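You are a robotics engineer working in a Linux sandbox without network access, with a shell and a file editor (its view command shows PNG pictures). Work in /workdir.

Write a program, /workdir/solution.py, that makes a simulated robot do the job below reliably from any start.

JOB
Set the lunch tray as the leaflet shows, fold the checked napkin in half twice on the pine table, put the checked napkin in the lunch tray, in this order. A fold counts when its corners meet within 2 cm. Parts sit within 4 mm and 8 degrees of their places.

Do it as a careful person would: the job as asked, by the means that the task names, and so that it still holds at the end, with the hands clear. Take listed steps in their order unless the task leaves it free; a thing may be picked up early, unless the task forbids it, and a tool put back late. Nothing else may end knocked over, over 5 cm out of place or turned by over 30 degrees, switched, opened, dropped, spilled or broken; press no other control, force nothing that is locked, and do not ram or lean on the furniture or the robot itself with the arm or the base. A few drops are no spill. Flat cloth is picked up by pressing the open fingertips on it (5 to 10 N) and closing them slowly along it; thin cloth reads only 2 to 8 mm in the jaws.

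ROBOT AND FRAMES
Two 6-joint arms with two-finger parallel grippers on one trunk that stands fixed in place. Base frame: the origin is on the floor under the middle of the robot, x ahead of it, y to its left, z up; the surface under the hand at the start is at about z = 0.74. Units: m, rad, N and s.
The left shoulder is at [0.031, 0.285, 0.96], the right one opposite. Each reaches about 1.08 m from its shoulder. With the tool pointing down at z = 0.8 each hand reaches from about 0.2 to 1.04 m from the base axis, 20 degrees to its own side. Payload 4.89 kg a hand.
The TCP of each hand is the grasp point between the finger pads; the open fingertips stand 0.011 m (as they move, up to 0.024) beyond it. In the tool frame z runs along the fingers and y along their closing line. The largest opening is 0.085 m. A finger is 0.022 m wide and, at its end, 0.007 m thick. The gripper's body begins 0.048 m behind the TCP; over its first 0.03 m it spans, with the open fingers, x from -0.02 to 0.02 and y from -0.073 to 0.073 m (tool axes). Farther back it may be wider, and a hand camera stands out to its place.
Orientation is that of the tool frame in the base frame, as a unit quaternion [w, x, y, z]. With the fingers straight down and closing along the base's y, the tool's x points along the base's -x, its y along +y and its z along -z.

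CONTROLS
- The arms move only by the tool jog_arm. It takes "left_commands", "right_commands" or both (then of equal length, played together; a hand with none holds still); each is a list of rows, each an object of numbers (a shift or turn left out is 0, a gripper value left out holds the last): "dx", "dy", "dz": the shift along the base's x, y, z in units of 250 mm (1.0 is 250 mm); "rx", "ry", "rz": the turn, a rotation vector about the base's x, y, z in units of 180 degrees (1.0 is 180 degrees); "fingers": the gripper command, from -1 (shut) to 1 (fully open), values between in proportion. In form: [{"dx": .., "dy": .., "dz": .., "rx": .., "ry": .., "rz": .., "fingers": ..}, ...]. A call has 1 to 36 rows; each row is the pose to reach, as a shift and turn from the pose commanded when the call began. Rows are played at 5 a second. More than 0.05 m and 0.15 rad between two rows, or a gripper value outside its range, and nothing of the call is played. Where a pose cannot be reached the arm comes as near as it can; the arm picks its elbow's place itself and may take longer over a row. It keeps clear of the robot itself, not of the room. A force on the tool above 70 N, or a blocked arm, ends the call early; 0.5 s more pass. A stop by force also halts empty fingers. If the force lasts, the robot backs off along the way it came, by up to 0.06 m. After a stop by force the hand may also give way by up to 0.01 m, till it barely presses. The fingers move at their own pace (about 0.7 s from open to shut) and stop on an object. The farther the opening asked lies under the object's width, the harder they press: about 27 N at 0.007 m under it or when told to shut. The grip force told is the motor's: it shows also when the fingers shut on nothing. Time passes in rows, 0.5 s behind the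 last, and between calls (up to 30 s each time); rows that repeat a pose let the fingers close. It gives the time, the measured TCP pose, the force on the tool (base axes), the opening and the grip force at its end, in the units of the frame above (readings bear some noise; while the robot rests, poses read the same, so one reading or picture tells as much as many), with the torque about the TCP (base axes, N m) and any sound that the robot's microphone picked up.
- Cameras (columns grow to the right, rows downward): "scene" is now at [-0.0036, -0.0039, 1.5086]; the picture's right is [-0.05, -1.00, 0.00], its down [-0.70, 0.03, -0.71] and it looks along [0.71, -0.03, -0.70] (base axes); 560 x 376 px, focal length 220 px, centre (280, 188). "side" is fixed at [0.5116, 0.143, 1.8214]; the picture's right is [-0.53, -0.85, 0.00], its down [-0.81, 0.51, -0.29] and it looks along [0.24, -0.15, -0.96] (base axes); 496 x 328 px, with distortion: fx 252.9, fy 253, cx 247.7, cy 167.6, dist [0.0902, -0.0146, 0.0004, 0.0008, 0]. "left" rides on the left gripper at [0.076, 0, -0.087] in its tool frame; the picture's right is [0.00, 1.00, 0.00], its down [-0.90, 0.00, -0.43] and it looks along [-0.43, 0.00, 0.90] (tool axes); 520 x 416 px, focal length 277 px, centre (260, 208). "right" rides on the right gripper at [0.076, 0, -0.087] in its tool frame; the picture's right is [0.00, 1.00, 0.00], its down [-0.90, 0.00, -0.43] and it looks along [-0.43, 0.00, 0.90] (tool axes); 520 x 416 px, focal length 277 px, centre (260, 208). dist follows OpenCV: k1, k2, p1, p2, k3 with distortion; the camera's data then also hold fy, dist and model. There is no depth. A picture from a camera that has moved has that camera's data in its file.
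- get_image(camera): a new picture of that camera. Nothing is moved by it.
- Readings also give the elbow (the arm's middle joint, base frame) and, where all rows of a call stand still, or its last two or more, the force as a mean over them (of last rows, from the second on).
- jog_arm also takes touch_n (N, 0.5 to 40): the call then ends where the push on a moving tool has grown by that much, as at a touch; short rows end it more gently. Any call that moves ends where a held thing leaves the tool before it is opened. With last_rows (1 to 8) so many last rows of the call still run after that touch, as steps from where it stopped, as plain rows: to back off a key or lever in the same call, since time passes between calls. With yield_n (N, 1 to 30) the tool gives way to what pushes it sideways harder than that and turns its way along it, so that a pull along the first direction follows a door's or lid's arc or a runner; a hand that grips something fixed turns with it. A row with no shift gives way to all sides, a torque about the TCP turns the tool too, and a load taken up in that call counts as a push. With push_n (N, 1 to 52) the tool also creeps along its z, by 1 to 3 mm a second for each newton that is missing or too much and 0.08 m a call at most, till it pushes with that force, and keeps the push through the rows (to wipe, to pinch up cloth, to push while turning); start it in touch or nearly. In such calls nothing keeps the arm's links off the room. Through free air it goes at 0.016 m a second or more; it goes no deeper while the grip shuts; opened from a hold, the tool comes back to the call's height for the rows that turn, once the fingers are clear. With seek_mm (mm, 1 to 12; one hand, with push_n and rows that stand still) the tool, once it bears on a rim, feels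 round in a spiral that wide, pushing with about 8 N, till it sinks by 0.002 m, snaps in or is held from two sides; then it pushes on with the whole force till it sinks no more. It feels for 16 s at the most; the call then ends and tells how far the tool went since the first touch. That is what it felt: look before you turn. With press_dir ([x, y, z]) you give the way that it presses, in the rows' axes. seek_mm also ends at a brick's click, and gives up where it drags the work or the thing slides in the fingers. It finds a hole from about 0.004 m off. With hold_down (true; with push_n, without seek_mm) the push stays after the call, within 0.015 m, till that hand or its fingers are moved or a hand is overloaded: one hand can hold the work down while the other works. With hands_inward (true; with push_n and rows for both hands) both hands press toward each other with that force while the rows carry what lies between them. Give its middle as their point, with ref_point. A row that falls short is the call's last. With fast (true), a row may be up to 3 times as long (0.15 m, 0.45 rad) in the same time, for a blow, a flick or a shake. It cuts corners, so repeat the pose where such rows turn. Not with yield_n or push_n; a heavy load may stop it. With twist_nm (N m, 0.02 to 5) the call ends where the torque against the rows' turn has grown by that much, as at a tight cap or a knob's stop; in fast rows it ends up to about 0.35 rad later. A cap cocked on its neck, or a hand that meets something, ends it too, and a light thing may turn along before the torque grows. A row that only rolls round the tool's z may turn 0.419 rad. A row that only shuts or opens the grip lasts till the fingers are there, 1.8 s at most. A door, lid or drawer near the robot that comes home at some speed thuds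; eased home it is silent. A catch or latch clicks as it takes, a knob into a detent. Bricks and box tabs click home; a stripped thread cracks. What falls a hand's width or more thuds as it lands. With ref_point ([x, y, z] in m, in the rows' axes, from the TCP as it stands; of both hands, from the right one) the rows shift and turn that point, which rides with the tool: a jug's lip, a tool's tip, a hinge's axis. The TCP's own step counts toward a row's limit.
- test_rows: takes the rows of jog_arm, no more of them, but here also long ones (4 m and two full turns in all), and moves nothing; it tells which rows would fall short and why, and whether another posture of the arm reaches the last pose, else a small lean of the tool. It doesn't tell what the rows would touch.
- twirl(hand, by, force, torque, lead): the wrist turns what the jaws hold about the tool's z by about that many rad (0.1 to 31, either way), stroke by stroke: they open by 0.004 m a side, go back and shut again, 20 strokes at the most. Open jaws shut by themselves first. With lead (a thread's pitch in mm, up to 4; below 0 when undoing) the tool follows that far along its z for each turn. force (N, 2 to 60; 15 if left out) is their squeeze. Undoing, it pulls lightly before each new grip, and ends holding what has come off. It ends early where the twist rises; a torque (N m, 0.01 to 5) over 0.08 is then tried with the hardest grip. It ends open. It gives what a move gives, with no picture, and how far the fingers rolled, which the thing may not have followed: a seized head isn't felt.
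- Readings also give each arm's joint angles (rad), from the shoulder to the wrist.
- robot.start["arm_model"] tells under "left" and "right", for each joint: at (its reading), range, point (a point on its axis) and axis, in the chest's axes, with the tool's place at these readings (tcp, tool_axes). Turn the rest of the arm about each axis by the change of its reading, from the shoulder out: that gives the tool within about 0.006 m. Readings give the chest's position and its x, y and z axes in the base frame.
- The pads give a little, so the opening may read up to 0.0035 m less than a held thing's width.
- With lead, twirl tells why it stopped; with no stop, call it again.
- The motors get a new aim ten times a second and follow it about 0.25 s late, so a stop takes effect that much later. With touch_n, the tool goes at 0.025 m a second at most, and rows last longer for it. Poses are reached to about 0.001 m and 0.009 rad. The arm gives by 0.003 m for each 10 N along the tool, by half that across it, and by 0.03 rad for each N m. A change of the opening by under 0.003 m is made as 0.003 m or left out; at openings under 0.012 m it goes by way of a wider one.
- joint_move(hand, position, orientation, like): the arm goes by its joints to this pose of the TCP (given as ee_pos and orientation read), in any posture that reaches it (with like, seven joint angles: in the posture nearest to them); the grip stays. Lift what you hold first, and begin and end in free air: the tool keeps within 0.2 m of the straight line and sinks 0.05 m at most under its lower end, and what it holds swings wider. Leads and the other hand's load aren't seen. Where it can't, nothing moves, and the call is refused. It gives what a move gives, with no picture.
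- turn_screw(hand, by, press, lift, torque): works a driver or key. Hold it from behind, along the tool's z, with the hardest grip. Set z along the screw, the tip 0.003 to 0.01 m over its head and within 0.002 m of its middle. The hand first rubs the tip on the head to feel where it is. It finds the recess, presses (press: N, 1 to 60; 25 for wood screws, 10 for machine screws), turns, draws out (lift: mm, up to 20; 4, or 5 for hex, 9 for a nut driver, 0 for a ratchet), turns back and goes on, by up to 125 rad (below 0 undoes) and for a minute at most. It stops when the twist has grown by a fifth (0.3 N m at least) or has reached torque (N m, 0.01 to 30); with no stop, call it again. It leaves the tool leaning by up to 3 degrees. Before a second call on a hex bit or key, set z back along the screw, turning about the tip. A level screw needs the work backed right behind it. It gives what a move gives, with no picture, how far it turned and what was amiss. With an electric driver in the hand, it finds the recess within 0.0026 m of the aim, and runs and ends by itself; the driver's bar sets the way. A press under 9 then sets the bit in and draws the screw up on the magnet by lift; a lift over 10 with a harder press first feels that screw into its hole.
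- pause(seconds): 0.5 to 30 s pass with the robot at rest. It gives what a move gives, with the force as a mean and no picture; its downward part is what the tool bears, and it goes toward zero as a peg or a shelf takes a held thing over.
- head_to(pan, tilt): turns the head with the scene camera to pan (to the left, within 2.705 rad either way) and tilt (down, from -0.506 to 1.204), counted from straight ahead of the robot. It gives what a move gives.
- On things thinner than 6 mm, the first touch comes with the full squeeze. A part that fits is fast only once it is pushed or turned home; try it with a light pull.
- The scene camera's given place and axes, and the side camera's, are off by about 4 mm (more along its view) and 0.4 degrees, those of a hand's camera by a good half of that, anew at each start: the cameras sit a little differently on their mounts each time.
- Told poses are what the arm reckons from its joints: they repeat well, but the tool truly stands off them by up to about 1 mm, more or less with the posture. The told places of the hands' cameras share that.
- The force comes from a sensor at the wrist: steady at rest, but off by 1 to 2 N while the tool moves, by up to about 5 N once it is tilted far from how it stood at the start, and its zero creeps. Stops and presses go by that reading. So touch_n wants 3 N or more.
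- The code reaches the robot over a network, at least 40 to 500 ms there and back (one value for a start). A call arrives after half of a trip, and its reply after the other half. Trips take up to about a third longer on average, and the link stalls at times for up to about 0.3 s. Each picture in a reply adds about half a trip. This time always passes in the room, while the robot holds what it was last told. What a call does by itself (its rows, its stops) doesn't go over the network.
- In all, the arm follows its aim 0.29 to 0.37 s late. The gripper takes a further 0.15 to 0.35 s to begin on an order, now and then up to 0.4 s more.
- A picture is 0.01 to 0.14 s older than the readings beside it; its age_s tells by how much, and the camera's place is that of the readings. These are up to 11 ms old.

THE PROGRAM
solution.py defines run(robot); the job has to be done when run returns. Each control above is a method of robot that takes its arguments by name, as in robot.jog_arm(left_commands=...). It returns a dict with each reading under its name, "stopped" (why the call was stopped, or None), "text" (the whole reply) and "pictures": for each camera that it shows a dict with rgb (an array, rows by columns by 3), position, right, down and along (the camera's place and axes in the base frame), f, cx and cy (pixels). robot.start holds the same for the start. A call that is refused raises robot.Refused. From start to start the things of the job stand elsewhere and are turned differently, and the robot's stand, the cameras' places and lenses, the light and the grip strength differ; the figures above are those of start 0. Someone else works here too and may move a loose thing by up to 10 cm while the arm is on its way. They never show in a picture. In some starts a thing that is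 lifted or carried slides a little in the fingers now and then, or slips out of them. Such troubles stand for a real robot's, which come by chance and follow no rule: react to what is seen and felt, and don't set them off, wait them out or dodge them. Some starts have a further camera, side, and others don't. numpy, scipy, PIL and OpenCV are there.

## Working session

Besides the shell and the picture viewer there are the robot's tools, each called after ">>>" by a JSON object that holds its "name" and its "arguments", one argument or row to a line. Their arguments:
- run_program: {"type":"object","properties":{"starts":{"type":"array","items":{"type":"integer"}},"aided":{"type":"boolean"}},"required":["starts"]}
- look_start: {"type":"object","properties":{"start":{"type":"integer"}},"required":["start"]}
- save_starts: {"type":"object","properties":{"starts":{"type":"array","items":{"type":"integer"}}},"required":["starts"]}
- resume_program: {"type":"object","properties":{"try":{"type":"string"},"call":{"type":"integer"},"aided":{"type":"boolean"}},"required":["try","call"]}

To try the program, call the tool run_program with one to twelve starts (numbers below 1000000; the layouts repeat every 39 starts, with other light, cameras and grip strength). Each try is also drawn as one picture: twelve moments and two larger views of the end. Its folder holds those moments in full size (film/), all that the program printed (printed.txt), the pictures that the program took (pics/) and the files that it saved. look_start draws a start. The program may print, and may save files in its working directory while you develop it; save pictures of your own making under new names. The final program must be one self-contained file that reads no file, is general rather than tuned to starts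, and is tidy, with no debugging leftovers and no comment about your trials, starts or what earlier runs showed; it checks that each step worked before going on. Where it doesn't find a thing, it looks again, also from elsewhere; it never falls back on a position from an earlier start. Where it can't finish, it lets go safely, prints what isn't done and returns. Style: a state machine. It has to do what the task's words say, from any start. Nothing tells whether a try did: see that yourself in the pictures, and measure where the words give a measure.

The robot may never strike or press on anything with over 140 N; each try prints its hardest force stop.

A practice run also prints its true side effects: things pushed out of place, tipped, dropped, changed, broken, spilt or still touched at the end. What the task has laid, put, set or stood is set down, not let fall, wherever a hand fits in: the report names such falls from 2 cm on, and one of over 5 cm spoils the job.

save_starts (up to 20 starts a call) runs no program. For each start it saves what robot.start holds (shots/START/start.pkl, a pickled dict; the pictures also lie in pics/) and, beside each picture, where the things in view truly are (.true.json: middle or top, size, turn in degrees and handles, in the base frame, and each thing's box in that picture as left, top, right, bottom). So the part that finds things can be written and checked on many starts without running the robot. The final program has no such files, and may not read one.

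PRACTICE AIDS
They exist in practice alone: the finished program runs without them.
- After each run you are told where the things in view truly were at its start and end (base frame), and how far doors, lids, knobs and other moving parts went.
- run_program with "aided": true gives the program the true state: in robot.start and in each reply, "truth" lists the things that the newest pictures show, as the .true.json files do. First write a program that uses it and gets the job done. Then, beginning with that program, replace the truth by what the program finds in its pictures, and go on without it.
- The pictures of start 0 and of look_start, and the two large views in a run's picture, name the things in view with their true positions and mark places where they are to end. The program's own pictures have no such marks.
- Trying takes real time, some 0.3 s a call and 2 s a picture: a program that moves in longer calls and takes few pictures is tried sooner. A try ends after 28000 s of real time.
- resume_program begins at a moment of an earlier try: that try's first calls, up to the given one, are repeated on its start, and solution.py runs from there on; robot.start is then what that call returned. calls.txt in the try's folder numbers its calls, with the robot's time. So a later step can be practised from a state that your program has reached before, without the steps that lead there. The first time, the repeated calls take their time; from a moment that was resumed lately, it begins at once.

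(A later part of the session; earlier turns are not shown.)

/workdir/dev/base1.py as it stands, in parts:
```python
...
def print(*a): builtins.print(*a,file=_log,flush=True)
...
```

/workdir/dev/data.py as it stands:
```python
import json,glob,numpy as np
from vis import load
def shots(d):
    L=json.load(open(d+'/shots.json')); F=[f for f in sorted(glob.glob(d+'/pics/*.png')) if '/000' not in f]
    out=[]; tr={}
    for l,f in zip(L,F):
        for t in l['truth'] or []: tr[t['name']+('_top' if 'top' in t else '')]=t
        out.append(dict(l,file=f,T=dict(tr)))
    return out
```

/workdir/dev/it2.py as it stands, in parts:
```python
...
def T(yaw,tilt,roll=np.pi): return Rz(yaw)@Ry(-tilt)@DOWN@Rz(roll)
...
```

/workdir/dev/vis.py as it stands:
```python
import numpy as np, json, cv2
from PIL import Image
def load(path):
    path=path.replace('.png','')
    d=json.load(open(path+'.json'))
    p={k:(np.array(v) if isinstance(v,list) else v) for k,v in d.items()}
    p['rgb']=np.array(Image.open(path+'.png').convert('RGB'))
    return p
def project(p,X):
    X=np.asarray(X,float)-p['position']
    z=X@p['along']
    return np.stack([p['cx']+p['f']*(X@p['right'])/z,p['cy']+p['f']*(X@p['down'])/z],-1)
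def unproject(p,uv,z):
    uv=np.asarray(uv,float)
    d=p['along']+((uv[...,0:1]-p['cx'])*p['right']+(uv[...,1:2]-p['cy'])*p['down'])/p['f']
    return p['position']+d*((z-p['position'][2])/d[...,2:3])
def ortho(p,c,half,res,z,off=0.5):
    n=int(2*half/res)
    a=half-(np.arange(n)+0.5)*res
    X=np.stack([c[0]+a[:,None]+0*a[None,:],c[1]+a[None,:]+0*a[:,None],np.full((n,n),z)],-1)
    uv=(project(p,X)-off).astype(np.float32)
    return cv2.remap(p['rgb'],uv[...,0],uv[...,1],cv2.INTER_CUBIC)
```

View /workdir/tmp/a.png

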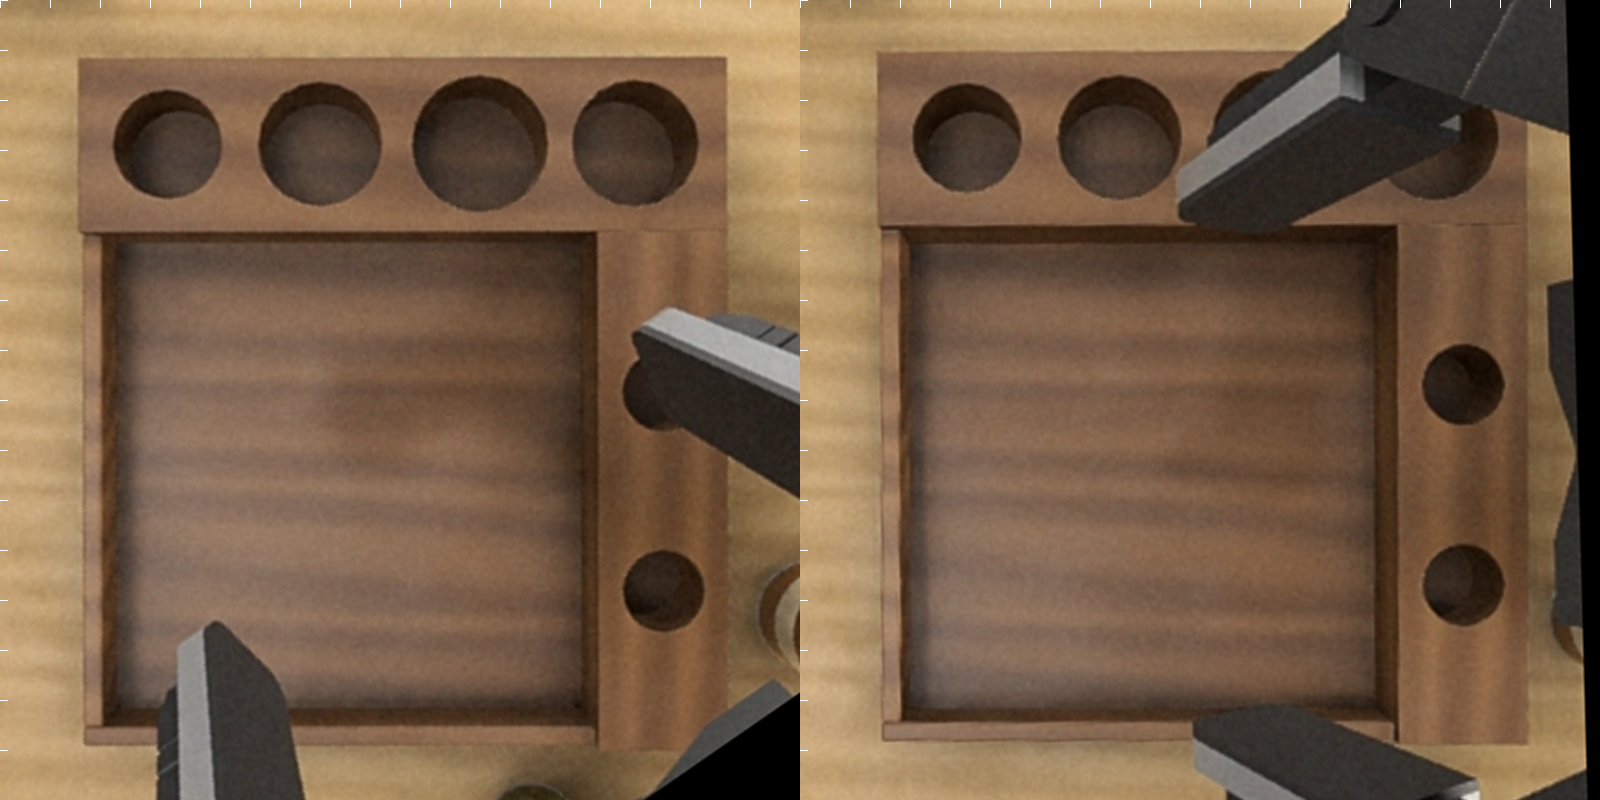

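View /workdir/tmp/b.png

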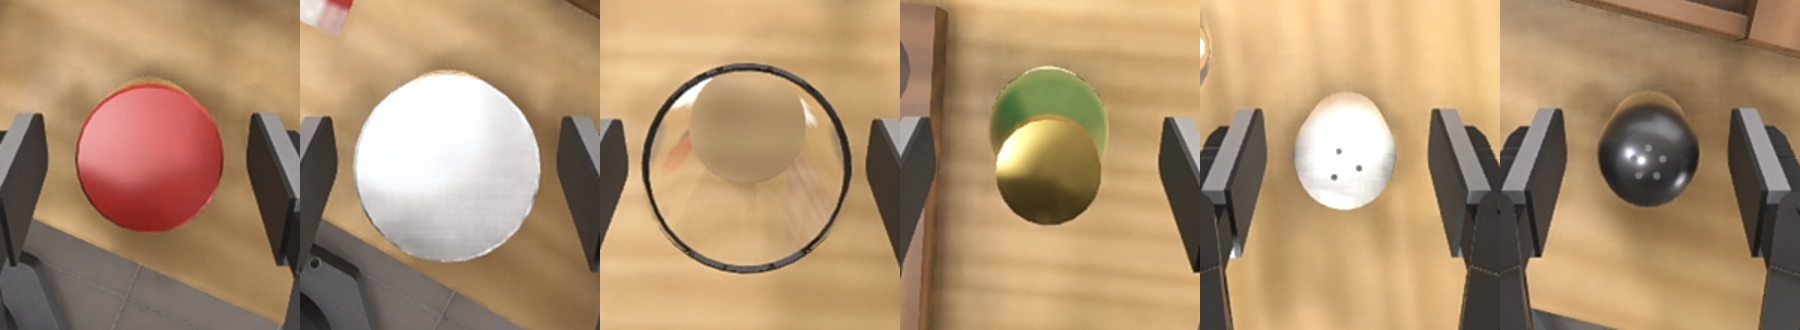

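```bash
cd /workdir; python3 - <<'E'
import pickle,glob,sys,numpy as np
sys.path.insert(0,'dev')
from data import *
from scipy.spatial.transform import Rotation as Rot
np.set_printoptions(precision=3,suppress=True,linewidth=200)
for h in('left','right'):
  A=[]
  for s in range(39):
    d=pickle.load(open(f'shots/{s}/start.pkl','rb')); p=d['pictures'][h]; q=list(d[h+'_orientation']); R=Rot.from_quat(q[1:]+q[:1]).as_matrix()
    A.append(np.r_[R.T@(np.array(p['position'])-d[h+'_ee_pos'])*1000,R.T@p['along'],R.T@p['right'],p['f'],p['cx'],p['cy']])
  print(np.mean(A,0),np.std(A,0))
print(type(p['position']),p['position'],p['along'],d['right_ee_pos'],d['right_orientation'],d.keys())
A=[]
for d in sorted(glob.glob('runs/021_*')):
    B=[]
    for l in shots(d):
        p=load(l['file']); q=l['quat']; R=Rot.from_quat(q[1:]+q[:1]).as_matrix()
        B.append(np.r_[R.T@(p['position']-l['pos'])*1000,R.T@p['along']*1000,R.T@p['right']*1000])
    print(np.mean(B,0).round(1),np.std(B,0).round(2))
E
```

```text
[ 75.698   0.02  -87.996  -0.43   -0.      0.903   0.      1.      0.    276.8   260.    208.   ] [0.208 0.242 0.228 0.001 0.001 0.    0.001 0.    0.001 0.    0.    0.   ]
[ 75.724   0.049 -86.864  -0.43   -0.      0.903   0.      1.      0.    276.8   260.    208.   ] [0.656 0.718 0.163 0.001 0.001 0.001 0.001 0.    0.001 0.    0.    0.   ]
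<class 'numpy.ndarray'> [ 0.55  -0.235  1.146] [ 0.431 -0.001 -0.902] [0.6252, -0.2351, 1.0594] [0.0, 0.001, 1.0, 0.0] dict_keys(['stopped', 'text', 't', 'left_ee_pos', 'left_orientation', 'left_wrist_force', 'left_torque', 'left_finger_gap', 'left_grip_force', 'left_joint angles', 'left_elbow', 'right_ee_pos', 'right_orientation', 'right_wrist_force', 'right_torque', 'right_finger_gap', 'right_grip_force', 'right_joint angles', 'right_elbow', 'chest position', 'chest axes', 'head pan, tilt', 'pictures', 'arm_model'])
[  76.2    0.3  -86.6 -430.7   -0.1  902.5   -0.4 1000.    -0.1] [0.63 0.39 0.26 0.74 0.87 0.35 0.63 0.03 0.88]
[  75.8    0.7  -86.8 -430.7   -0.   902.5    0.6 1000.     0.3] [0.34 0.62 0.18 0.54 0.51 0.26 0.66 0.04 0.49]
[  75.4   -0.8  -87.  -430.3   -0.7  902.7   -0.1 1000.     0.7] [0.54 0.63 0.27 0.87 1.19 0.42 0.71 0.03 1.25]
[  75.2   -0.2  -87.3 -430.7    0.6  902.5    0.4 1000.    -0.5] [0.65 0.44 0.26 0.48 0.65 0.23 0.76 0.03 0.65]
[  75.1   -0.3  -87.2 -430.4   -0.2  902.7   -1.7 1000.    -0.6] [0.67 0.39 0.19 0.92 0.82 0.43 0.86 0.03 0.69]
[  76.3   -0.   -86.4 -430.     1.   902.9    2.1 1000.    -0.1] [0.61 0.43 0.22 0.86 0.92 0.41 1.12 0.03 0.76]
[  76.2   -0.3  -86.5 -430.5   -0.1  902.6   -0.6 1000.    -0.2] [0.54 0.73 0.17 0.84 0.8  0.41 0.83 0.03 0.89]
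[  76.2    0.   -86.6 -431.     1.1  902.4    0.4 1000.    -1.1] [0.64 0.32 0.18 0.98 1.23 0.47 0.81 0.04 1.24]
[  75.    -0.3  -87.3 -429.7   -0.2  903.     0.2 1000.     0.3] [0.69 0.39 0.28 0.91 1.01 0.44 0.52 0.03 1.19]
[  75.1   -0.2  -87.2 -429.9   -1.2  902.9    0.3 1000.     1.5] [0.66 0.32 0.26 1.1  1.66 0.53 0.55 0.03 1.7 ]
[  76.2   -0.2  -86.5 -429.6    0.   903.    -0.3 1000.    -0.2] [0.57 0.51 0.21 0.99 0.96 0.47 1.07 0.03 0.82]
[  76.    -0.5  -86.7 -429.8    1.7  902.9    1.1 1000.    -1.3] [0.38 0.67 0.22 1.23 1.51 0.6  0.98 0.04 1.37]
```

```bash
mkdir -p /workdir/src; cd /workdir; cat > src/a_head.py <<'E'
"""Set the lunch tray, fold the checked napkin twice and put it in the tray.

The right hand stands the six parts in their pockets.  Both hands then fold the
napkin and carry it over.  Everything is found with the right hand's camera.
"""
from dataclasses import dataclass
from itertools import product

import cv2
import numpy as np
from scipy.optimize import least_squares
from scipy.spatial.transform import Rotation

X, Y, Z = np.eye(3)
HANDS = ("left", "right")
SIDE = {"left": 1, "right": -1}

TABLE = 0.74            # height of the pine table
FULL_GAP = 0.085        # largest opening of a gripper
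CAMERA_AT = np.array([0.076, 0.0, -0.087])          # hand camera in the tool frame
CAMERA_AXES = np.array([[0.0, -0.9027, -0.4303], [1.0, 0.0, 0.0], [0.0, -0.4303, 0.9027]])

# The tray in its own frame: x away from the robot, origin under its middle.
TRAY_HALF = np.array([0.139, 0.130])
TRAY_FLOOR = 0.006
TRAY_TOP = 0.028
TRAY_INNER = (0.0695, -0.078)                       # inner edges of the two pocket blocks
NAPKIN_PLACE = np.array([-0.031, 0.022])


@dataclass(frozen=True)
class Part:
    """An upright round part and the pocket that the leaflet gives it."""
    name: str
    radius: float
    height: float
    colour: str
    rim: tuple          # height and radius of the circle that shows best from above
    grip: tuple         # height and width at which it is held
    pocket: tuple       # x, y and radius in the tray's frame


PARTS = (
    Part("olive jar", 0.0205, 0.052, "red", (0.052, 0.0205), (0.041, 0.041), (0.1057, 0.0935, 0.0216)),
    Part("tiramisu jar", 0.0235, 0.062, "white", (0.062, 0.0235), (0.043, 0.047), (0.1057, 0.0323, 0.0246)),
    Part("small glass", 0.026, 0.075, "clear", (0.075, 0.0252), (0.053, 0.051), (0.1057, -0.0317, 0.027)),
    Part("lemonade bottle", 0.024, 0.138, "green", (0.138, 0.0145), (0.116, 0.029), (0.1057, -0.094, 0.025)),
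    Part("salt cellar", 0.015, 0.056, "white", (0.044, 0.0145), (0.041, 0.030), (0.0065, -0.1047, 0.0163)),
    Part("pepper pot", 0.015, 0.056, "black", (0.044, 0.0145), (0.041, 0.030), (-0.0738, -0.1047, 0.0163)),
)


# ---------------------------------------------------------------- geometry

def turn(axis, angle):
    return Rotation.from_rotvec(axis * angle).as_matrix()


def heading(angle):
    return np.array([np.cos(angle), np.sin(angle), 0.0])


def at_height(point, height):
    """The point straight over or under `point` at this height above the table."""
    return np.array([point[0], point[1], TABLE + height])


def circle(count):
    angles = np.arange(count) * 2 * np.pi / count
    return np.column_stack([np.cos(angles), np.sin(angles), np.zeros(count)])


def robust_solve(matrix, values, scale, weights=1.0):
    """Least squares that ignores outliers; gives the solution and the residuals."""
    residual = values
    for width in (4, 4, 2, 2, 1, 1, 1):
        root = np.sqrt(weights) / (1 + (residual / (width * scale)) ** 2)
        solution = np.linalg.lstsq(matrix * root[:, None], values * root, rcond=None)[0]
        residual = values - matrix @ solution
    return solution, residual
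E
cat > src/b_see.py <<'E'


# ------------------------------------------------------------------ vision

def ramp(values, low, high):
    """0 at `low`, 1 at `high`, in proportion between them."""
    return np.clip((values - low) / (high - low), 0, 1).astype(np.float32)


def pine_colour(picture):
    """The colour of the table top, against which all other colours are judged."""
    rgb = cv2.blur(picture["rgb"].astype(np.float32), (3, 3)) + 4
    red, green, blue = rgb.transpose(2, 0, 1)
    wood = (green > 0.68 * red) & (green < 0.92 * red) & (blue < 0.75 * green) & (red > 70)
    return np.median(rgb[wood] if wood.sum() > 2000 else rgb.reshape(-1, 3), axis=0)


class Grid:
    """A level raster; rows run along x and columns along y."""

    def __init__(self, low, high, step):
        self.step = step
        self.xy = np.stack(np.meshgrid(np.arange(low[0], high[0], step),
                                       np.arange(low[1], high[1], step), indexing="ij"), axis=-1)

    @classmethod
    def around(cls, point, reach, step):
        return cls(np.subtract(point[:2], reach), np.add(point[:2], reach), step)

    def points(self, height):
        return np.dstack([self.xy, np.full(self.xy.shape[:2], TABLE + height)])

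    def peak(self, score):
        index = np.unravel_index(np.argmax(score), score.shape)
        return at_height(self.xy[index], 0), float(score[index])

    def polar(self, radius):
        """Distance and direction of each cell of a kernel that covers this radius."""
        reach = int(radius / self.step) + 1
        x, y = np.mgrid[-reach:reach + 1, -reach:reach + 1] * self.step
        return np.hypot(x, y), np.arctan2(y, x)


def correlate(image, kernel):
    return cv2.filter2D(image.astype(np.float32), -1, kernel.astype(np.float32),
                        borderType=cv2.BORDER_CONSTANT)


class View:
    """A hand camera's picture, with the hand itself masked out."""

    def __init__(self, picture, gap, pine, mount):
        self.picture = picture
        self.rgb = ((picture["rgb"].astype(np.float32) + 4) / pine).astype(np.float32)
        self.centre = np.array([picture["cx"], picture["cy"]]) - 0.5
        self.free = self.clear_of_hand(gap)
        self.remount(mount)

    def remount(self, mount):
        """Correct the told place of the camera by a shift and a turn on its mount."""
        axes = np.column_stack([self.picture[key] for key in ("right", "down", "along")])
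        self.origin = self.picture["position"] + axes @ mount[:3]
        self.axes = axes @ Rotation.from_rotvec(mount[3:]).as_matrix()

    def clear_of_hand(self, gap):
        free = np.ones(self.rgb.shape[:2], np.uint8)
        tip = 0.0255 - 1.75 * gap ** 2
        for side in (1, -1):
            def section(z, inner, outer, half):
                return [(x, side * y, z) for x in (-half, half) for y in (inner, outer)]
            heel = section(tip - 0.034, gap / 2 - 0.001, gap / 2 + 0.014, 0.013)
            pad = section(tip + 0.001, gap / 2 - 0.001, gap / 2 + 0.008, 0.012) + heel
            link = section(-0.048, gap / 4, 0.062 + gap / 5, 0.022) + heel
            palm = section(-0.046, 0, 0.07, 0.02) + section(-0.06, 0, 0.07, 0.03)
            for corners in (pad, link, palm):
                pixels = self.pixels((np.array(corners) - CAMERA_AT) @ CAMERA_AXES)
                cv2.fillConvexPoly(free, cv2.convexHull(pixels.round().astype(np.int32)), 0)
        return cv2.erode(free, np.ones((3, 3), np.uint8)).astype(np.float32)

    def pixels(self, local):
        return self.centre + self.picture["f"] * local[..., :2] / np.maximum(local[..., 2:], 1e-3)

    def project(self, points):
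        return self.pixels((points - self.origin) @ self.axes)

    def unproject(self, pixels, height):
        rays = np.concatenate([(pixels - self.centre) / self.picture["f"],
                               np.ones(pixels.shape[:-1] + (1,))], axis=-1) @ self.axes.T
        return self.origin + rays * (TABLE + height - self.origin[2]) / rays[..., 2:]

    def sample(self, points):
        """The colours at a 2-d array of points, and whether each point is in sight."""
        where = self.project(points).astype(np.float32)
        rgb = cv2.remap(self.rgb, where, None, cv2.INTER_CUBIC, borderMode=cv2.BORDER_REPLICATE)
        seen = cv2.remap(self.free, where, None, cv2.INTER_NEAREST, borderValue=0)
        return np.maximum(rgb, 0.02), seen

    def trace(self, points, normals, reach, dark_line=False):
        """How far along its normal the edge at each point lies, and how clear it is."""
        offsets = np.linspace(-reach, reach, 41)
        lines = points[:, None] + offsets[:, None] * normals[:, None]
        rgb, seen = self.sample(lines)
        per_pixel = 41 / np.linalg.norm(self.project(lines[:, -1]) - self.project(lines[:, 0]), axis=1)
        rgb = cv2.GaussianBlur(np.sqrt(rgb), (0, 1), 0.6 * float(np.median(per_pixel)))
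        slope = np.gradient(rgb, axis=1) * per_pixel[:, None, None]
        if dark_line:
            strength = np.gradient(slope[..., 0], axis=1) * per_pixel[:, None]
        else:
            strength = np.linalg.norm(slope, axis=2)
        best = np.argmax((strength * np.exp(-0.5 * (offsets / reach) ** 2))[:, 1:-1], axis=1) + 1
        before, peak, after = (strength[np.arange(len(best)), best + k] for k in (-1, 0, 1))
        fine = np.clip(0.5 * (before - after) / np.minimum(before - 2 * peak + after, -1e-9), -1, 1)
        return offsets[best] + fine * reach / 20, ramp(peak, 0.012, 0.05) * seen.min(axis=1)


def likeness(rgb, colour):
    """How well each pixel fits the named colour, from 0 to 1."""
    red, green, blue = np.moveaxis(np.log(rgb), -1, 0)
    redness, yellowness = red - green + 0.2, green - blue + 0.36
    grey = ramp(np.abs(redness), 0.12, 0.07) * ramp(np.abs(yellowness), 0.17, 0.09)
    return {
        "red": lambda: ramp(redness, 0.2, 0.35) * ramp(yellowness, 0.18, 0.11),
        "white": lambda: grey * ramp(green, -0.2, 0.05),
        "black": lambda: grey * ramp(green, -0.1, -0.5),
        "green": lambda: ramp(redness, 0.02, -0.12) * ramp(yellowness, 0.15, 0.3),
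        "pine": lambda: ramp(yellowness, 0.14, 0.22) * ramp(np.abs(redness - 0.19), 0.09, 0.05),
        "walnut": lambda: ramp(redness, 0.19, 0.25) * ramp(yellowness, 0.08, 0.14) * ramp(green, -0.1, -0.3),
    }[colour]()


def ring_evidence(rgb, seen, grid, radius):
    """For each cell, the share of a circle round it that shows as an edge, and the share in sight."""
    smooth = cv2.GaussianBlur(np.sqrt(rgb), (0, 0), 0.7)
    along_x, along_y = np.gradient(smooth, axis=(0, 1))
    weight = seen / ((along_x ** 2 + along_y ** 2).sum(axis=2) + 0.03 ** 2)
    distance, angle = grid.polar(radius + 0.004)
    ring = np.exp(-0.5 * ((distance - radius) / 0.0012) ** 2)
    ring /= ring.sum()
    edges = (correlate((along_x ** 2 - along_y ** 2).sum(axis=2) * weight, ring * np.cos(2 * angle))
             + correlate(2 * (along_x * along_y).sum(axis=2) * weight, ring * np.sin(2 * angle)))
    return edges, correlate(seen, ring)


class Tray:
    """Where the tray lies."""

    def __init__(self, centre, yaw):
        self.centre, self.yaw = at_height(centre, 0), yaw

    def point(self, local, height=0.0):
        return self.centre + turn(Z, self.yaw) @ [local[0], local[1], height]

    def local(self, points):
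        return (points[..., :2] - self.centre[:2]) @ turn(Z, self.yaw)[:2, :2]

    def outline(self, empty):
        """Points and normals of the top edges: the empty pockets' rims and the blocks' sides."""
        points = [np.array([*part.pocket[:2], 0]) + part.pocket[2] * circle(40) for part in empty]
        normals = [circle(40) for _ in empty]
        (far, left), (inner_x, inner_y) = TRAY_HALF, TRAY_INNER
        for start, end, normal in (((far, -left), (far, left), X), ((-far, -left), (far, -left), Y),
                                   ((inner_x, inner_y), (inner_x, left), X),
                                   ((-far, inner_y), (inner_x, inner_y), Y)):
            points.append(np.linspace([*start, 0], [*end, 0], 32)[2:-2])
            normals.append(np.tile(normal, (28, 1)))
        rotation = turn(Z, self.yaw)
        return np.vstack(points) @ rotation.T + self.centre + TRAY_TOP * Z, np.vstack(normals) @ rotation.T

    def fitted(self, view, empty, reaches=(0.006, 0.003, 0.002)):
        """The tray that fits the edges in this view best, and the share of them that agree."""
        tray, agreeing = self, 0.0
        for reach in reaches:
            points, normals = tray.outline(empty)
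            offsets, clear = view.trace(points, normals, reach)
            if clear.sum() < 25:
                return self, 0.0
            lever = np.cross(points - tray.centre, normals)[:, 2]
            step, residual = robust_solve(np.column_stack([normals[:, :2], lever]), offsets, reach / 5, clear)
            tray = Tray(tray.centre[:2] + step[:2], tray.yaw + step[2])
            agreeing = clear[np.abs(residual) < 0.0007].sum() / clear.sum()
        return tray, agreeing


def search_tray(view, empty):
    """Find the tray anywhere on the table; None if it does not show."""
    grid = Grid((0.35, -0.75), (1.25, 0.45), 0.003)
    rgb, seen = view.sample(grid.points(TRAY_TOP))
    wood = (likeness(rgb, "walnut") - likeness(rgb, "pine")) * seen
    distance, angle = grid.polar(0.22)
    best = (0.0, None)
    for yaw in np.arange(-0.4, 0.41, 0.05):
        beyond = np.maximum(np.abs(distance * np.cos(angle - yaw)) - TRAY_HALF[0],
                            np.abs(distance * np.sin(angle - yaw)) - TRAY_HALF[1])
        inside, outside = (beyond < 0) & (beyond > -0.025), (beyond > 0) & (beyond < 0.025)
        centre, score = grid.peak(correlate(wood, inside / inside.sum() - outside / outside.sum()))
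        if score > best[0]:
            best = (score, Tray(centre, yaw))
    if best[0] < 0.5:
        return None
    tray, agreeing = best[1].fitted(view, empty, (0.012, 0.008, 0.005, 0.003))
    return tray if agreeing > 0.4 else None


def calibrate(views, tray):
    """The camera's error on its mount that makes all views of the empty tray agree."""
    marks = []
    for view in views:
        fit, agreeing = tray.fitted(view, PARTS, (0.008, 0.005, 0.003))
        points, normals = fit.outline(PARTS)
        offsets, clear = view.trace(points, normals, 0.003)
        pixels = view.project(points + offsets[:, None] * normals)
        marks.append((pixels, clear * (agreeing > 0.4)))

    def residuals(values):
        points, normals = Tray(values[6:8], values[8]).outline(PARTS)
        misfit = [values[:3] / 0.003, values[3:6] / 0.005]
        for view, (pixels, clear) in zip(views, marks):
            view.remount(values[:6])
            misfit.append(((view.unproject(pixels, TRAY_TOP) - points) * normals).sum(axis=1) * clear / 0.0006)
        return np.concatenate(misfit)

    guess = np.r_[np.zeros(6), tray.centre[:2], tray.yaw]
    for loss in ("soft_l1", "cauchy"):
        guess = least_squares(residuals, guess, loss=loss, x_scale=0.001).x
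    residuals(guess)
    return guess[:6], Tray(guess[6:8], guess[8])
E
cat > dev/t_tray.py <<'E'
import sys,glob,time; sys.path.insert(0,'dev')
exec(open('src/a_head.py').read()+open('src/b_see.py').read())
from data import *
from PIL import Image
np.set_printoptions(precision=2,suppress=True,linewidth=200)
def views(d,mount=np.zeros(6)):
    sh=[s for s in shots(d) if s['cam']=='right']; P=[load(s['file']) for s in sh]; pine=pine_colour(P[0])
    return sh,[View(p,s['gap'],pine,mount) for p,s in zip(P,sh)]
if __name__=='__main__':
    for d in sorted(glob.glob('runs/021_*')):
        sh,V=views(d); tr=np.array(sh[3]['T']['pine table_top']['top'])+[-0.098,-0.225,0]
        t=time.time(); T=search_tray(V[0],PARTS); t1=time.time()-t
        if T is None: print(d,'none'); continue
        m,T2=calibrate(V[:4],T)
        print(d[-4:],(T.centre-tr)[:2]*1000,m*1000,(T2.centre-tr)[:2]*1000,'%.1f'%(T2.yaw*1000),*[np.r_[(f.centre-T2.centre)[:2]*1000,a] for f,a in (T2.fitted(v,PARTS) for v in V[:4])],'%.1f %.1f'%(t1,time.time()-t))
    ims=[(v.picture['rgb']*(0.4+0.6*v.free[...,None])+[0,0,90]*(1-v.free[...,None])).clip(0,255).astype(np.uint8) for v in (V[2],V[5],V[9],V[13])]
    Image.fromarray(np.hstack(ims)[150:]).save('tmp/a.png')
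E
python3 dev/t_tray.py
```

```text
1003 [-0.69 -0.63] [ 2.04 -2.09 -3.54 -1.22 -1.88 -3.71] [-1.03  0.45] 4.4 [-0.01 -0.02  1.  ] [ 0.01 -0.04  0.99] [-0.26  0.05  0.85] [ 0.02 -0.2   0.9 ] 0.1 0.3
1005 [-0.1  -1.54] [ 1.72 -0.37 -2.56  1.85  0.44 -3.2 ] [-1.66  0.38] 6.8 [0.05 0.02 1.  ] [-0.07  0.1   0.91] [-0.26 -0.09  0.8 ] [-0.04  0.08  0.83] 0.1 0.2
1007 [ 0.3  -2.23] [  2.84  -3.54  -1.92  -2.57   4.34 -15.57] [-3.    2.79] 12.7 [ 0.06 -0.07  1.  ] [-0.11  0.08  0.97] [-0.16 -0.02  0.87] [ 0.05 -0.02  0.97] 0.1 0.2
1010 [-3.45 -1.54] [-0.1  -1.76 -2.78 -3.17  3.8  -3.95] [-2.61  0.89] 4.5 [ 0.06 -0.16  1.  ] [-0.25 -0.01  0.98] [-0.16 -0.17  0.86] [0.07 0.08 0.9 ] 0.1 0.2
1013 [-2.62 -3.51] [ 1.49 -0.84 -3.99 -1.49  1.86 -0.37] [-2.58 -0.13] 0.1 [ 0.02 -0.17  1.  ] [-0.13 -0.06  0.98] [ 0.05 -0.13  0.85] [-0.3   0.09  0.88] 0.1 0.2
1017 [1.85 2.25] [ 2.   -1.55  0.28  0.25 -2.92  3.14] [-0.23  2.  ] 6.4 [0.11 0.02 1.  ] [-0.18  0.13  0.94] [-0.23 -0.13  0.8 ] [0.18 0.17 0.85] 0.1 0.2
1020 [-0.06 -1.2 ] [ 1.87 -1.21 -4.69  1.26  1.33 -3.88] [-0.84  1.39] 3.5 [-0.11 -0.16  1.  ] [-0.19 -0.    0.99] [-0.16 -0.3   0.88] [0.05 0.11 0.92] 0.1 0.2
1022 [6.63 1.74] [-0.21 -3.02  0.68  3.42  0.95 -0.88] [-0.07  1.03] 3.9 [-0.16 -0.04  1.  ] [0.06 0.18 0.96] [-0.32  0.14  0.86] [-0.48 -0.29  0.93] 0.1 0.2
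1025 [-4.87 -0.8 ] [ 2.34 -1.67 -0.38 -6.14 -1.18 -3.99] [-2.79  1.34] 5.6 [-0.11  0.    1.  ] [0.16 0.11 0.99] [-0.2  -0.1   0.88] [-0.28 -0.13  0.89] 0.1 0.2
1028 [1.83 2.23] [ 0.38 -0.25  3.72  1.67 -1.91  4.49] [-1.16  1.47] -1.2 [ 0.03 -0.02  1.  ] [-0.22  0.18  0.88] [-0.21 -0.15  0.83] [-0.08  0.11  0.79] 0.1 0.2
1031 [-4.34  0.83] [ 0.72  1.37 -3.19 -1.29  0.16 -2.71] [-1.63  1.3 ] 2.7 [ 0.02 -0.08  1.  ] [-0.16 -0.1   0.97] [-0.12 -0.02  0.88] [-0.1  -0.03  0.94] 0.1 0.2
1038 [-1.6  -0.21] [ 0.11 -0.06 -3.   -0.73 -0.1   1.63] [-0.71  0.45] 1.4 [-0.05 -0.16  1.  ] [-0.04  0.08  0.95] [-0.37 -0.05  0.84] [ 0.09 -0.02  0.89] 0.1 0.2
```

View /workdir/tmp/a.png

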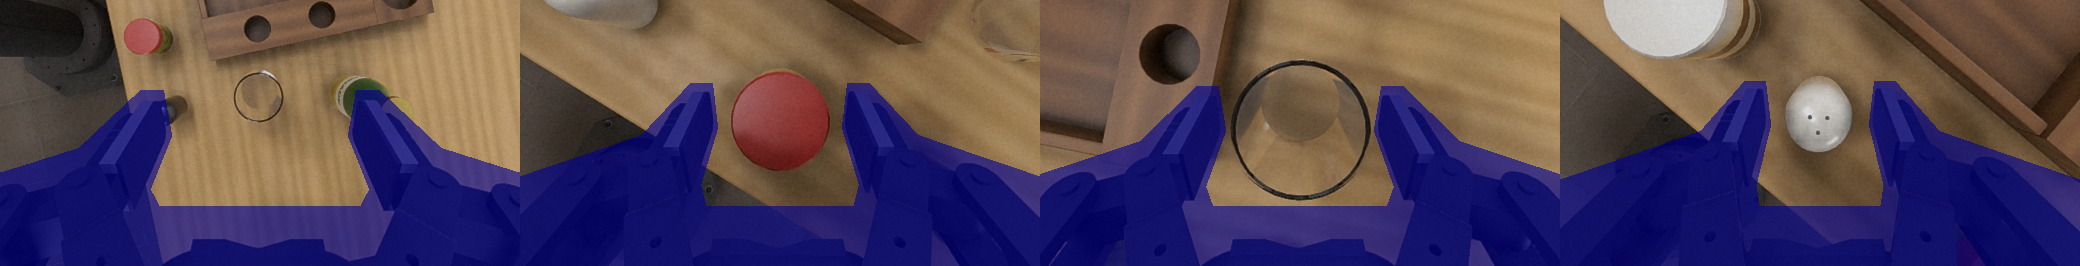

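```bash
cd /workdir; sed -i 's/palm = section(-0.046, 0, 0.07, 0.02) + section(-0.06, 0, 0.07, 0.03)/palm = section(-0.058, 0, 0.07, 0.02) + section(-0.075, 0, 0.07, 0.025)/; s/link = section(-0.048, gap \/ 4, 0.062 + gap \/ 5, 0.022) + heel/link = section(-0.055, 0.01 + gap \/ 5, 0.05 + gap \/ 3, 0.021) + heel/' src/b_see.py
cat > dev/t_geo.py <<'E'
exec(open('dev/t_tray.py').read().split("if __name__")[0])
from scipy.sparse import lil_matrix
OBS=[]; D=sorted(glob.glob('runs/021_*'))+sorted(glob.glob('runs/020_*')); M0=[]
for k,d in enumerate(D):
    sh,V=views(d); tr=np.array(sh[3]['T']['pine table_top']['top'])+[-0.098,-0.225,0]
    nv=4 if '021' in d else 5
    T=search_tray(V[0],PARTS); m,T2=calibrate(V[:nv],T); M0.append(m)
    for v in V[:nv+(12 if '021' in d else 1)]:
        v.remount(m); f,a=T2.fitted(v,PARTS)
        if a<0.6: continue
        P,N=f.outline(PARTS); o,c=v.trace(P,N,0.002); ok=(c>0.5)&(np.abs(o)<0.0012)
        OBS.append((k,v,tr,v.project(P+o[:,None]*N),ok))
print(len(OBS))
def model(g):
    P=[np.array([g[3*i],g[3*i+1],0])+g[3*i+2]*circle(40) for i in range(6)]; N=[circle(40)]*6
    P0,N0=Tray((0,0),0).outline(PARTS); P0=P0-[0,0,TABLE+TRAY_TOP]
    for j in range(4): P.append(P0[240+28*j:268+28*j]+g[18+j]*N0[240+28*j])
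    return np.vstack(P),N0
def res(x):
    P,N=model(x[:22]); R=[]
    for k,v,tr,px,ok in OBS:
        v.remount(x[23+6*k:29+6*k]); R.append((((v.unproject(px,TRAY_TOP+x[22])-tr-P)*N).sum(1)*1000)[ok])
    R.append(x[23:].reshape(-1,6).ravel()/np.tile([.003]*3+[.005]*3,len(D))*3)
    return np.concatenate(R)
x0=np.r_[np.array([p.pocket for p in PARTS]).ravel(),0,0,0,0,0,np.ravel(M0)]
r=least_squares(res,x0,x_scale=0.001,loss='soft_l1',f_scale=0.4,max_nfev=12)
print(r.x[:18].reshape(6,3)*1000,r.x[18:23]*1000); M=r.x[23:].reshape(-1,6); print(M.mean(0)*1000,M.std(0)*1000,np.std(r.fun))
np.save('tmp/mounts.npy',M); print(M*1000)
E
time python3 dev/t_geo.py
```

```text
164
[[ 104.15   94.28   21.47]
 [ 104.1    33.17   24.49]
 [ 104.07  -30.81   27.  ]
 [ 104.07  -92.82   25.03]
 [   5.05 -103.75   16.12]
 [ -74.92 -103.74   16.18]] [-0.83  0.49 -0.99  0.36 -0.76]
[ 1.76 -1.44 -0.17  0.14 -2.54 -0.06] [ 3.68  2.28  2.57  4.3  11.31  5.07] 0.7713038590514811
[[  0.06  -1.87  -1.94  -0.31   2.2   -2.05]
 [  0.17  -0.07  -1.34   2.69   3.59  -0.46]
 [  4.94  -3.57  -0.73  -3.51  -2.47  -1.15]
 [ -0.71  -3.14  -2.35  -6.04   5.65   0.75]
 [  1.48  -3.13  -4.35  -6.57   3.06  -1.94]
 [  1.22   0.54   3.36   5.18  -2.41   9.52]
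 [  1.7    0.04  -3.16   3.71   0.95  -1.6 ]
 [ -1.7   -1.06   3.16   8.37   3.4   -0.12]
 [  2.22  -1.7    0.11  -6.63  -1.1    2.23]
 [  0.54   0.29   5.16   2.94  -2.68   5.83]
 [  1.78   1.28  -1.85  -1.4   -2.54  -0.22]
 [  0.23   0.01  -1.57   0.33  -0.28   0.73]
 [ -0.65  -1.52   0.43   1.17  -0.3    3.23]
 [ 14.34  -8.04   2.2   -1.05 -43.76 -15.23]
 [  0.75   0.34   0.29   3.29  -1.36  -0.39]]
real	0m18.302s
user	0m21.550s
sys	0m1.172s
```

```bash
cd /workdir; python3 - <<'E'
import re
s=open('src/a_head.py').read()
for a,b in (("0.1057, 0.0935, 0.0216","0.1041, 0.0942, 0.0215"),("0.1057, 0.0323, 0.0246","0.1041, 0.0332, 0.0245"),("0.1057, -0.0317, 0.027","0.1041, -0.0308, 0.027"),("0.1057, -0.094, 0.025","0.1041, -0.0928, 0.025"),("0.0065, -0.1047, 0.0163","0.005, -0.1038, 0.0161"),("-0.0738, -0.1047, 0.0163","-0.075, -0.1038, 0.0161"),("[0.139, 0.130]","[0.1385, 0.1297]"),("(0.0695, -0.078)   ","(0.0688, -0.0777)  "),("TRAY_TOP = 0.028","TRAY_TOP = 0.0277")):
    assert a in s; s=s.replace(a,b)
open('src/a_head.py','w').write(s)
s=open('src/b_see.py').read()
i=s.index('def calibrate')
s=s[:i]+'''def calibrate(views, tray):
    """The camera's error on its mount that makes all views of the empty tray agree."""
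    marks = []
    for view in views:
        fit, agreeing = tray.fitted(view, PARTS, (0.01, 0.006, 0.003))
        points, normals = fit.outline(PARTS)
        offsets, clear = view.trace(points, normals, 0.003)
        marks.append((view.project(points + offsets[:, None] * normals), clear * (agreeing > 0.4)))

    def misfit(values):
        points, normals = Tray(values[6:8], values[8]).outline(PARTS)
        for view in views:
            view.remount(values[:6])
        return np.concatenate([((view.unproject(pixels, TRAY_TOP) - points) * normals).sum(axis=1)
                               for view, (pixels, _) in zip(views, marks)])

    def cost(values, weights):
        return np.r_[misfit(values) * weights / 0.003, values[:3] / 0.002, values[3:6] / 0.004]

    guess = np.r_[np.zeros(6), tray.centre[:2], tray.yaw]
    for width in (0.005, 0.002, 0.001, 0.001):
        weights = np.concatenate([clear for _, clear in marks]) / (1 + (misfit(guess) / width) ** 2)
        guess = least_squares(cost, guess, args=(weights,), x_scale=0.001).x
    misfit(guess)
    return guess[:6], Tray(guess[6:8], guess[8])
'''
open('src/b_see.py','w').write(s)
E
sed -i "s/sorted(glob.glob('runs\/021_\*'))+sorted(glob.glob('runs\/020_\*')); M0/sorted(glob.glob('runs\/021_*')); M0/" dev/t_geo.py; python3 dev/t_geo.py;  sed -i "s/for d in sorted(glob.glob('runs\/021_\*')):/for d in sorted(glob.glob('runs\/02[01]_*')):/" dev/t_tray.py; python3 dev/t_tray.py
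```

```text
151
[[ 104.26   94.36   21.41]
 [ 104.15   33.33   24.47]
 [ 104.11  -30.68   27.03]
 [ 104.12  -92.63   25.08]
 [   5.11 -103.61   16.1 ]
 [ -74.81 -103.6    16.18]] [ 0.34  0.21  0.23  0.11 -0.69]
[ 0.98 -1.18 -0.37 -0.37  0.67  0.76] [1.57 1.56 2.78 4.73 2.72 3.22] 0.5231782441351606
[[ 0.02 -1.99 -1.91 -0.62  2.15 -1.97]
 [ 0.1  -0.22 -1.23  2.47  3.86 -0.75]
 [ 4.83 -3.69 -0.6  -3.62 -2.16 -1.31]
 [-0.72 -3.29 -2.26 -6.33  5.68  0.69]
 [ 1.5  -3.3  -4.24 -6.89  3.03 -2.04]
 [ 1.19  0.42  3.5   4.95 -2.31  9.08]
 [ 1.76 -0.13 -3.15  3.35  0.78 -1.72]
 [-1.55 -1.17  3.24  8.22  3.06 -0.33]
 [ 2.17 -1.87  0.27 -7.05 -1.05  2.29]
 [ 0.53  0.11  5.24  2.67 -2.52  5.43]
 [ 1.76  1.14 -1.81 -1.71 -2.44 -0.67]
 [ 0.15 -0.14 -1.45  0.06 -0.    0.45]]
art0 [-2.72 -0.38] [-0.9  -1.91  0.25  0.25 -0.38  3.3 ] [-0.47  0.46] -1.1 [ 0.02 -0.04  1.  ] [0.1  0.11 1.  ] [-0.12  0.01  1.  ] [ 0.12 -0.02  1.  ] 0.1 0.2
art1 [ -3.08 -11.02] [-1.64  1.7  -1.2   3.12 -7.06 -0.28] [-3.45 -2.38] 3.6 [ 0.   -2.78  0.86] [-1.54  5.2   0.99] [0.17 3.66 0.9 ] [ 0.05 -0.16  0.81] 0.1 0.2
rt12 [-1.64 -0.97] [ 0.15  0.75 -0.58  2.53  0.62  1.11] [-0.29 -1.09] 1.7 [0.   0.01 1.  ] [-0.09 -0.05  1.  ] [0.13 0.05 1.  ] [-0.07  0.02  0.98] 0.1 0.2
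1003 [ 0.7  -1.07] [ 1.28 -2.2  -2.73 -1.44 -0.59  0.31] [ 0.42 -0.54] -0.5 [-0.15  0.08  1.  ] [ 0.2  -0.12  1.  ] [0.01 0.08 0.99] [-0.01 -0.11  1.  ] 0.1 0.2
1005 [ 1.51 -2.17] [ 1.35 -0.49 -1.66  1.69  0.79  0.45] [-0.11 -0.65] 2.1 [0.04 0.1  1.  ] [ 0.03 -0.02  0.98] [-0.05  0.04  0.95] [0.04 0.02 0.97] 0.1 0.2
1007 [ 1.68 -2.85] [ 2.83 -2.41 -0.9  -0.44  1.89 -1.52] [-0.87  0.79] -3.1 [-0.19  0.    1.  ] [ 0.25 -0.08  1.  ] [0.13 0.09 1.  ] [-0.18  0.04  0.99] 0.1 0.2
1010 [-2.05 -2.21] [-0.18 -1.65 -2.17 -3.06  3.53 -0.38] [-1.04 -0.18] -0.1 [-0.06 -0.24  1.  ] [-0.01  0.09  1.  ] [ 0.06 -0.11  0.99] [0.03 0.11 1.  ] 0.1 0.2
1013 [-1.32 -3.94] [ 1.29 -0.7  -3.37 -1.09  2.14 -0.23] [-1.28 -0.84] -1.3 [ 0.05 -0.07  1.  ] [-0.06 -0.01  1.  ] [ 0.15 -0.16  1.  ] [-0.05  0.22  0.98] 0.1 0.2
1017 [3.46 1.6 ] [ 1.42 -1.55  0.94  0.31 -1.55  3.25] [1.15 1.34] 5.1 [0.06 0.22 1.  ] [-0.09 -0.07  1.  ] [-0.12 -0.2   0.99] [0.23 0.17 1.  ] 0.1 0.2
1020 [ 1.31 -1.81] [ 1.47 -1.53 -4.05  0.57  1.95 -1.31] [0.55 0.51] 0.3 [-0.2  -0.14  1.  ] [0.06 0.03 1.  ] [ 0.1  -0.16  1.  ] [-0.05  0.22  1.  ] 0.1 0.2
1022 [8.5  1.22] [-0.17 -2.85  0.9   4.1   0.64 -0.14] [1.34 0.3 ] 1.4 [-0.14  0.01  1.  ] [0.13 0.06 1.  ] [-0.05  0.24  1.  ] [-0.09 -0.27  1.  ] 0.1 0.2
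1025 [-3.71 -1.19] [ 1.45 -0.67  0.23 -3.91 -0.03  1.52] [-1.27  0.18] -0.4 [-0.31  0.13  1.  ] [ 0.28 -0.17  1.  ] [0.07 0.   1.  ] [-0.24  0.07  1.  ] 0.1 0.2
1028 [3.57 1.32] [ 0.42 -0.3   3.63  1.74 -1.66  2.29] [0.38 1.  ] -0.3 [0.04 0.04 1.  ] [-0.2  -0.    0.96] [-0.06 -0.2   0.99] [0.02 0.04 0.98] 0.1 0.2
1031 [-2.98  0.23] [ 0.68  1.09 -2.58 -1.81 -0.16 -0.73] [-0.19  0.47] -0.3 [-0.03 -0.03  1.  ] [-0.06 -0.12  1.  ] [0.1  0.07 1.  ] [-0.12  0.02  0.98] 0.1 0.2
1038 [-0.29 -0.77] [-0.2  -0.1  -2.21 -0.66  0.72  1.31] [ 0.53 -0.2 ] 0.5 [-0.03 -0.05  1.  ] [0.06 0.09 1.  ] [-0.22 -0.04  0.99] [ 0.28 -0.01  0.98] 0.1 0.2
```

```bash
cd /workdir; grep -v RESULT runs/020_start1/log.txt | sed -n '1,9p' | cut -c1-150; head -14 runs/020_start1/calls.txt | cut -c1-200; python3 - <<'E'
exec(open('dev/t_tray.py').read().split("if __name__")[0])
sh,V=views('runs/020_start1'); tr=np.array(sh[3]['T']['pine table_top']['top'])+[-0.098,-0.225,0]
ims=[]
for v in V[:6]:
    f,a=Tray(tr,0).fitted(v,PARTS,(0.01,0.006,0.003)); print((f.centre-tr)*1000,f.yaw,a,v.picture['age_s'],v.origin)
    im=v.picture['rgb'].copy()
    for u in v.project(Tray(tr,0).outline(PARTS)[0]): cv2.circle(im,tuple(u.round().astype(int)),0,(0,255,255))
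    ims.append(im)
Image.fromarray(np.hstack(ims[:3])).save('tmp/a.png')
E
```

```text
mv l [0.5  0.5  1.08] -> [0.4993, 0.5001, 1.08] None t 2.3 F [-0.1, 0.5, -0.3] gap 0.0853 0.2 wall 2.6
go r [ 0.72 -0.38  1.12] -> [0.7201, -0.3805, 1.1198] None t 8.7 F [-1.1, 1.3, -0.4] gap 0.0853 0.1 wall 7.2
go r [ 0.7  -0.1   1.12] -> [0.6998, -0.0994, 1.1197] None t 11.7 F [-0.3, 0.5, -0.2] gap 0.0853 0.0 wall 2.7
go r [ 0.724 -0.045  0.93 ] -> [0.7237, -0.045, 0.9305] None t 14.5 F [-0.7, 1.3, 0.5] gap 0.0853 0.1 wall 1.8
go r [ 0.714 -0.025  0.93 ] -> [0.7143, -0.0251, 0.93] None t 17.6 F [0.2, 0.2, 0.6] gap 0.0853 0.2 wall 2.7
go r [ 0.7222 -0.0577  0.93  ] -> [0.7225, -0.0579, 0.9299] None t 26.0 F [-0.1, 1.1, -0.1] gap 0.0853 0.1 wall 7.7
go r [ 0.724 -0.065  0.93 ] -> [0.7239, -0.0648, 0.9301] None t 28.7 F [-0.4, 1.0, -0.3] gap 0.0853 0.1 wall 3.2
go r [ 0.724  -0.0455  0.93  ] -> [0.724, -0.0457, 0.9301] None t 37.2 F [-0.1, 0.9, -0.1] gap 0.0853 0.0 wall 7.9
go r [ 0.724 -0.045  0.93 ] -> [0.7234, -0.0448, 0.9298] None t 38.5 F [-0.1, 1.1, -0.4] gap 0.0853 0.0 wall 1.9
1 2.3 s jog_arm
2 8.7 s jog_arm
3 9.0 s get_image
4 11.7 s jog_arm
5 12.0 s get_image
6 12.3 s get_image
7 14.5 s jog_arm
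8 14.7 s get_image
9 17.6 s jog_arm
10 17.8 s get_image
11 26.0 s jog_arm
12 28.7 s jog_arm
13 29.0 s get_image
14 37.2 s jog_arm
[-3.41 -0.3   0.  ] 0.00034832559690295444 0.9576582 0.102 [ 0.75 -0.38  1.23]
[-2.21 -1.18  0.  ] 0.0027461114237893477 0.9675936 0.078 [ 0.72 -0.08  1.23]
[-0.82 -1.12  0.  ] 0.0035155398791232497 0.9793696 0.088 [ 0.75 -0.03  1.04]
[ 0.13 -1.27  0.  ] 0.0032858072784130313 0.9150934 0.08 [0.71 0.01 1.04]
[ 0.63 -1.6   0.  ] 0.003071089105889836 0.958209 0.109 [ 0.68 -0.01  1.02]
[0. 0. 0.] 0 0.0 0.104 [0.56 0.01 0.97]
```

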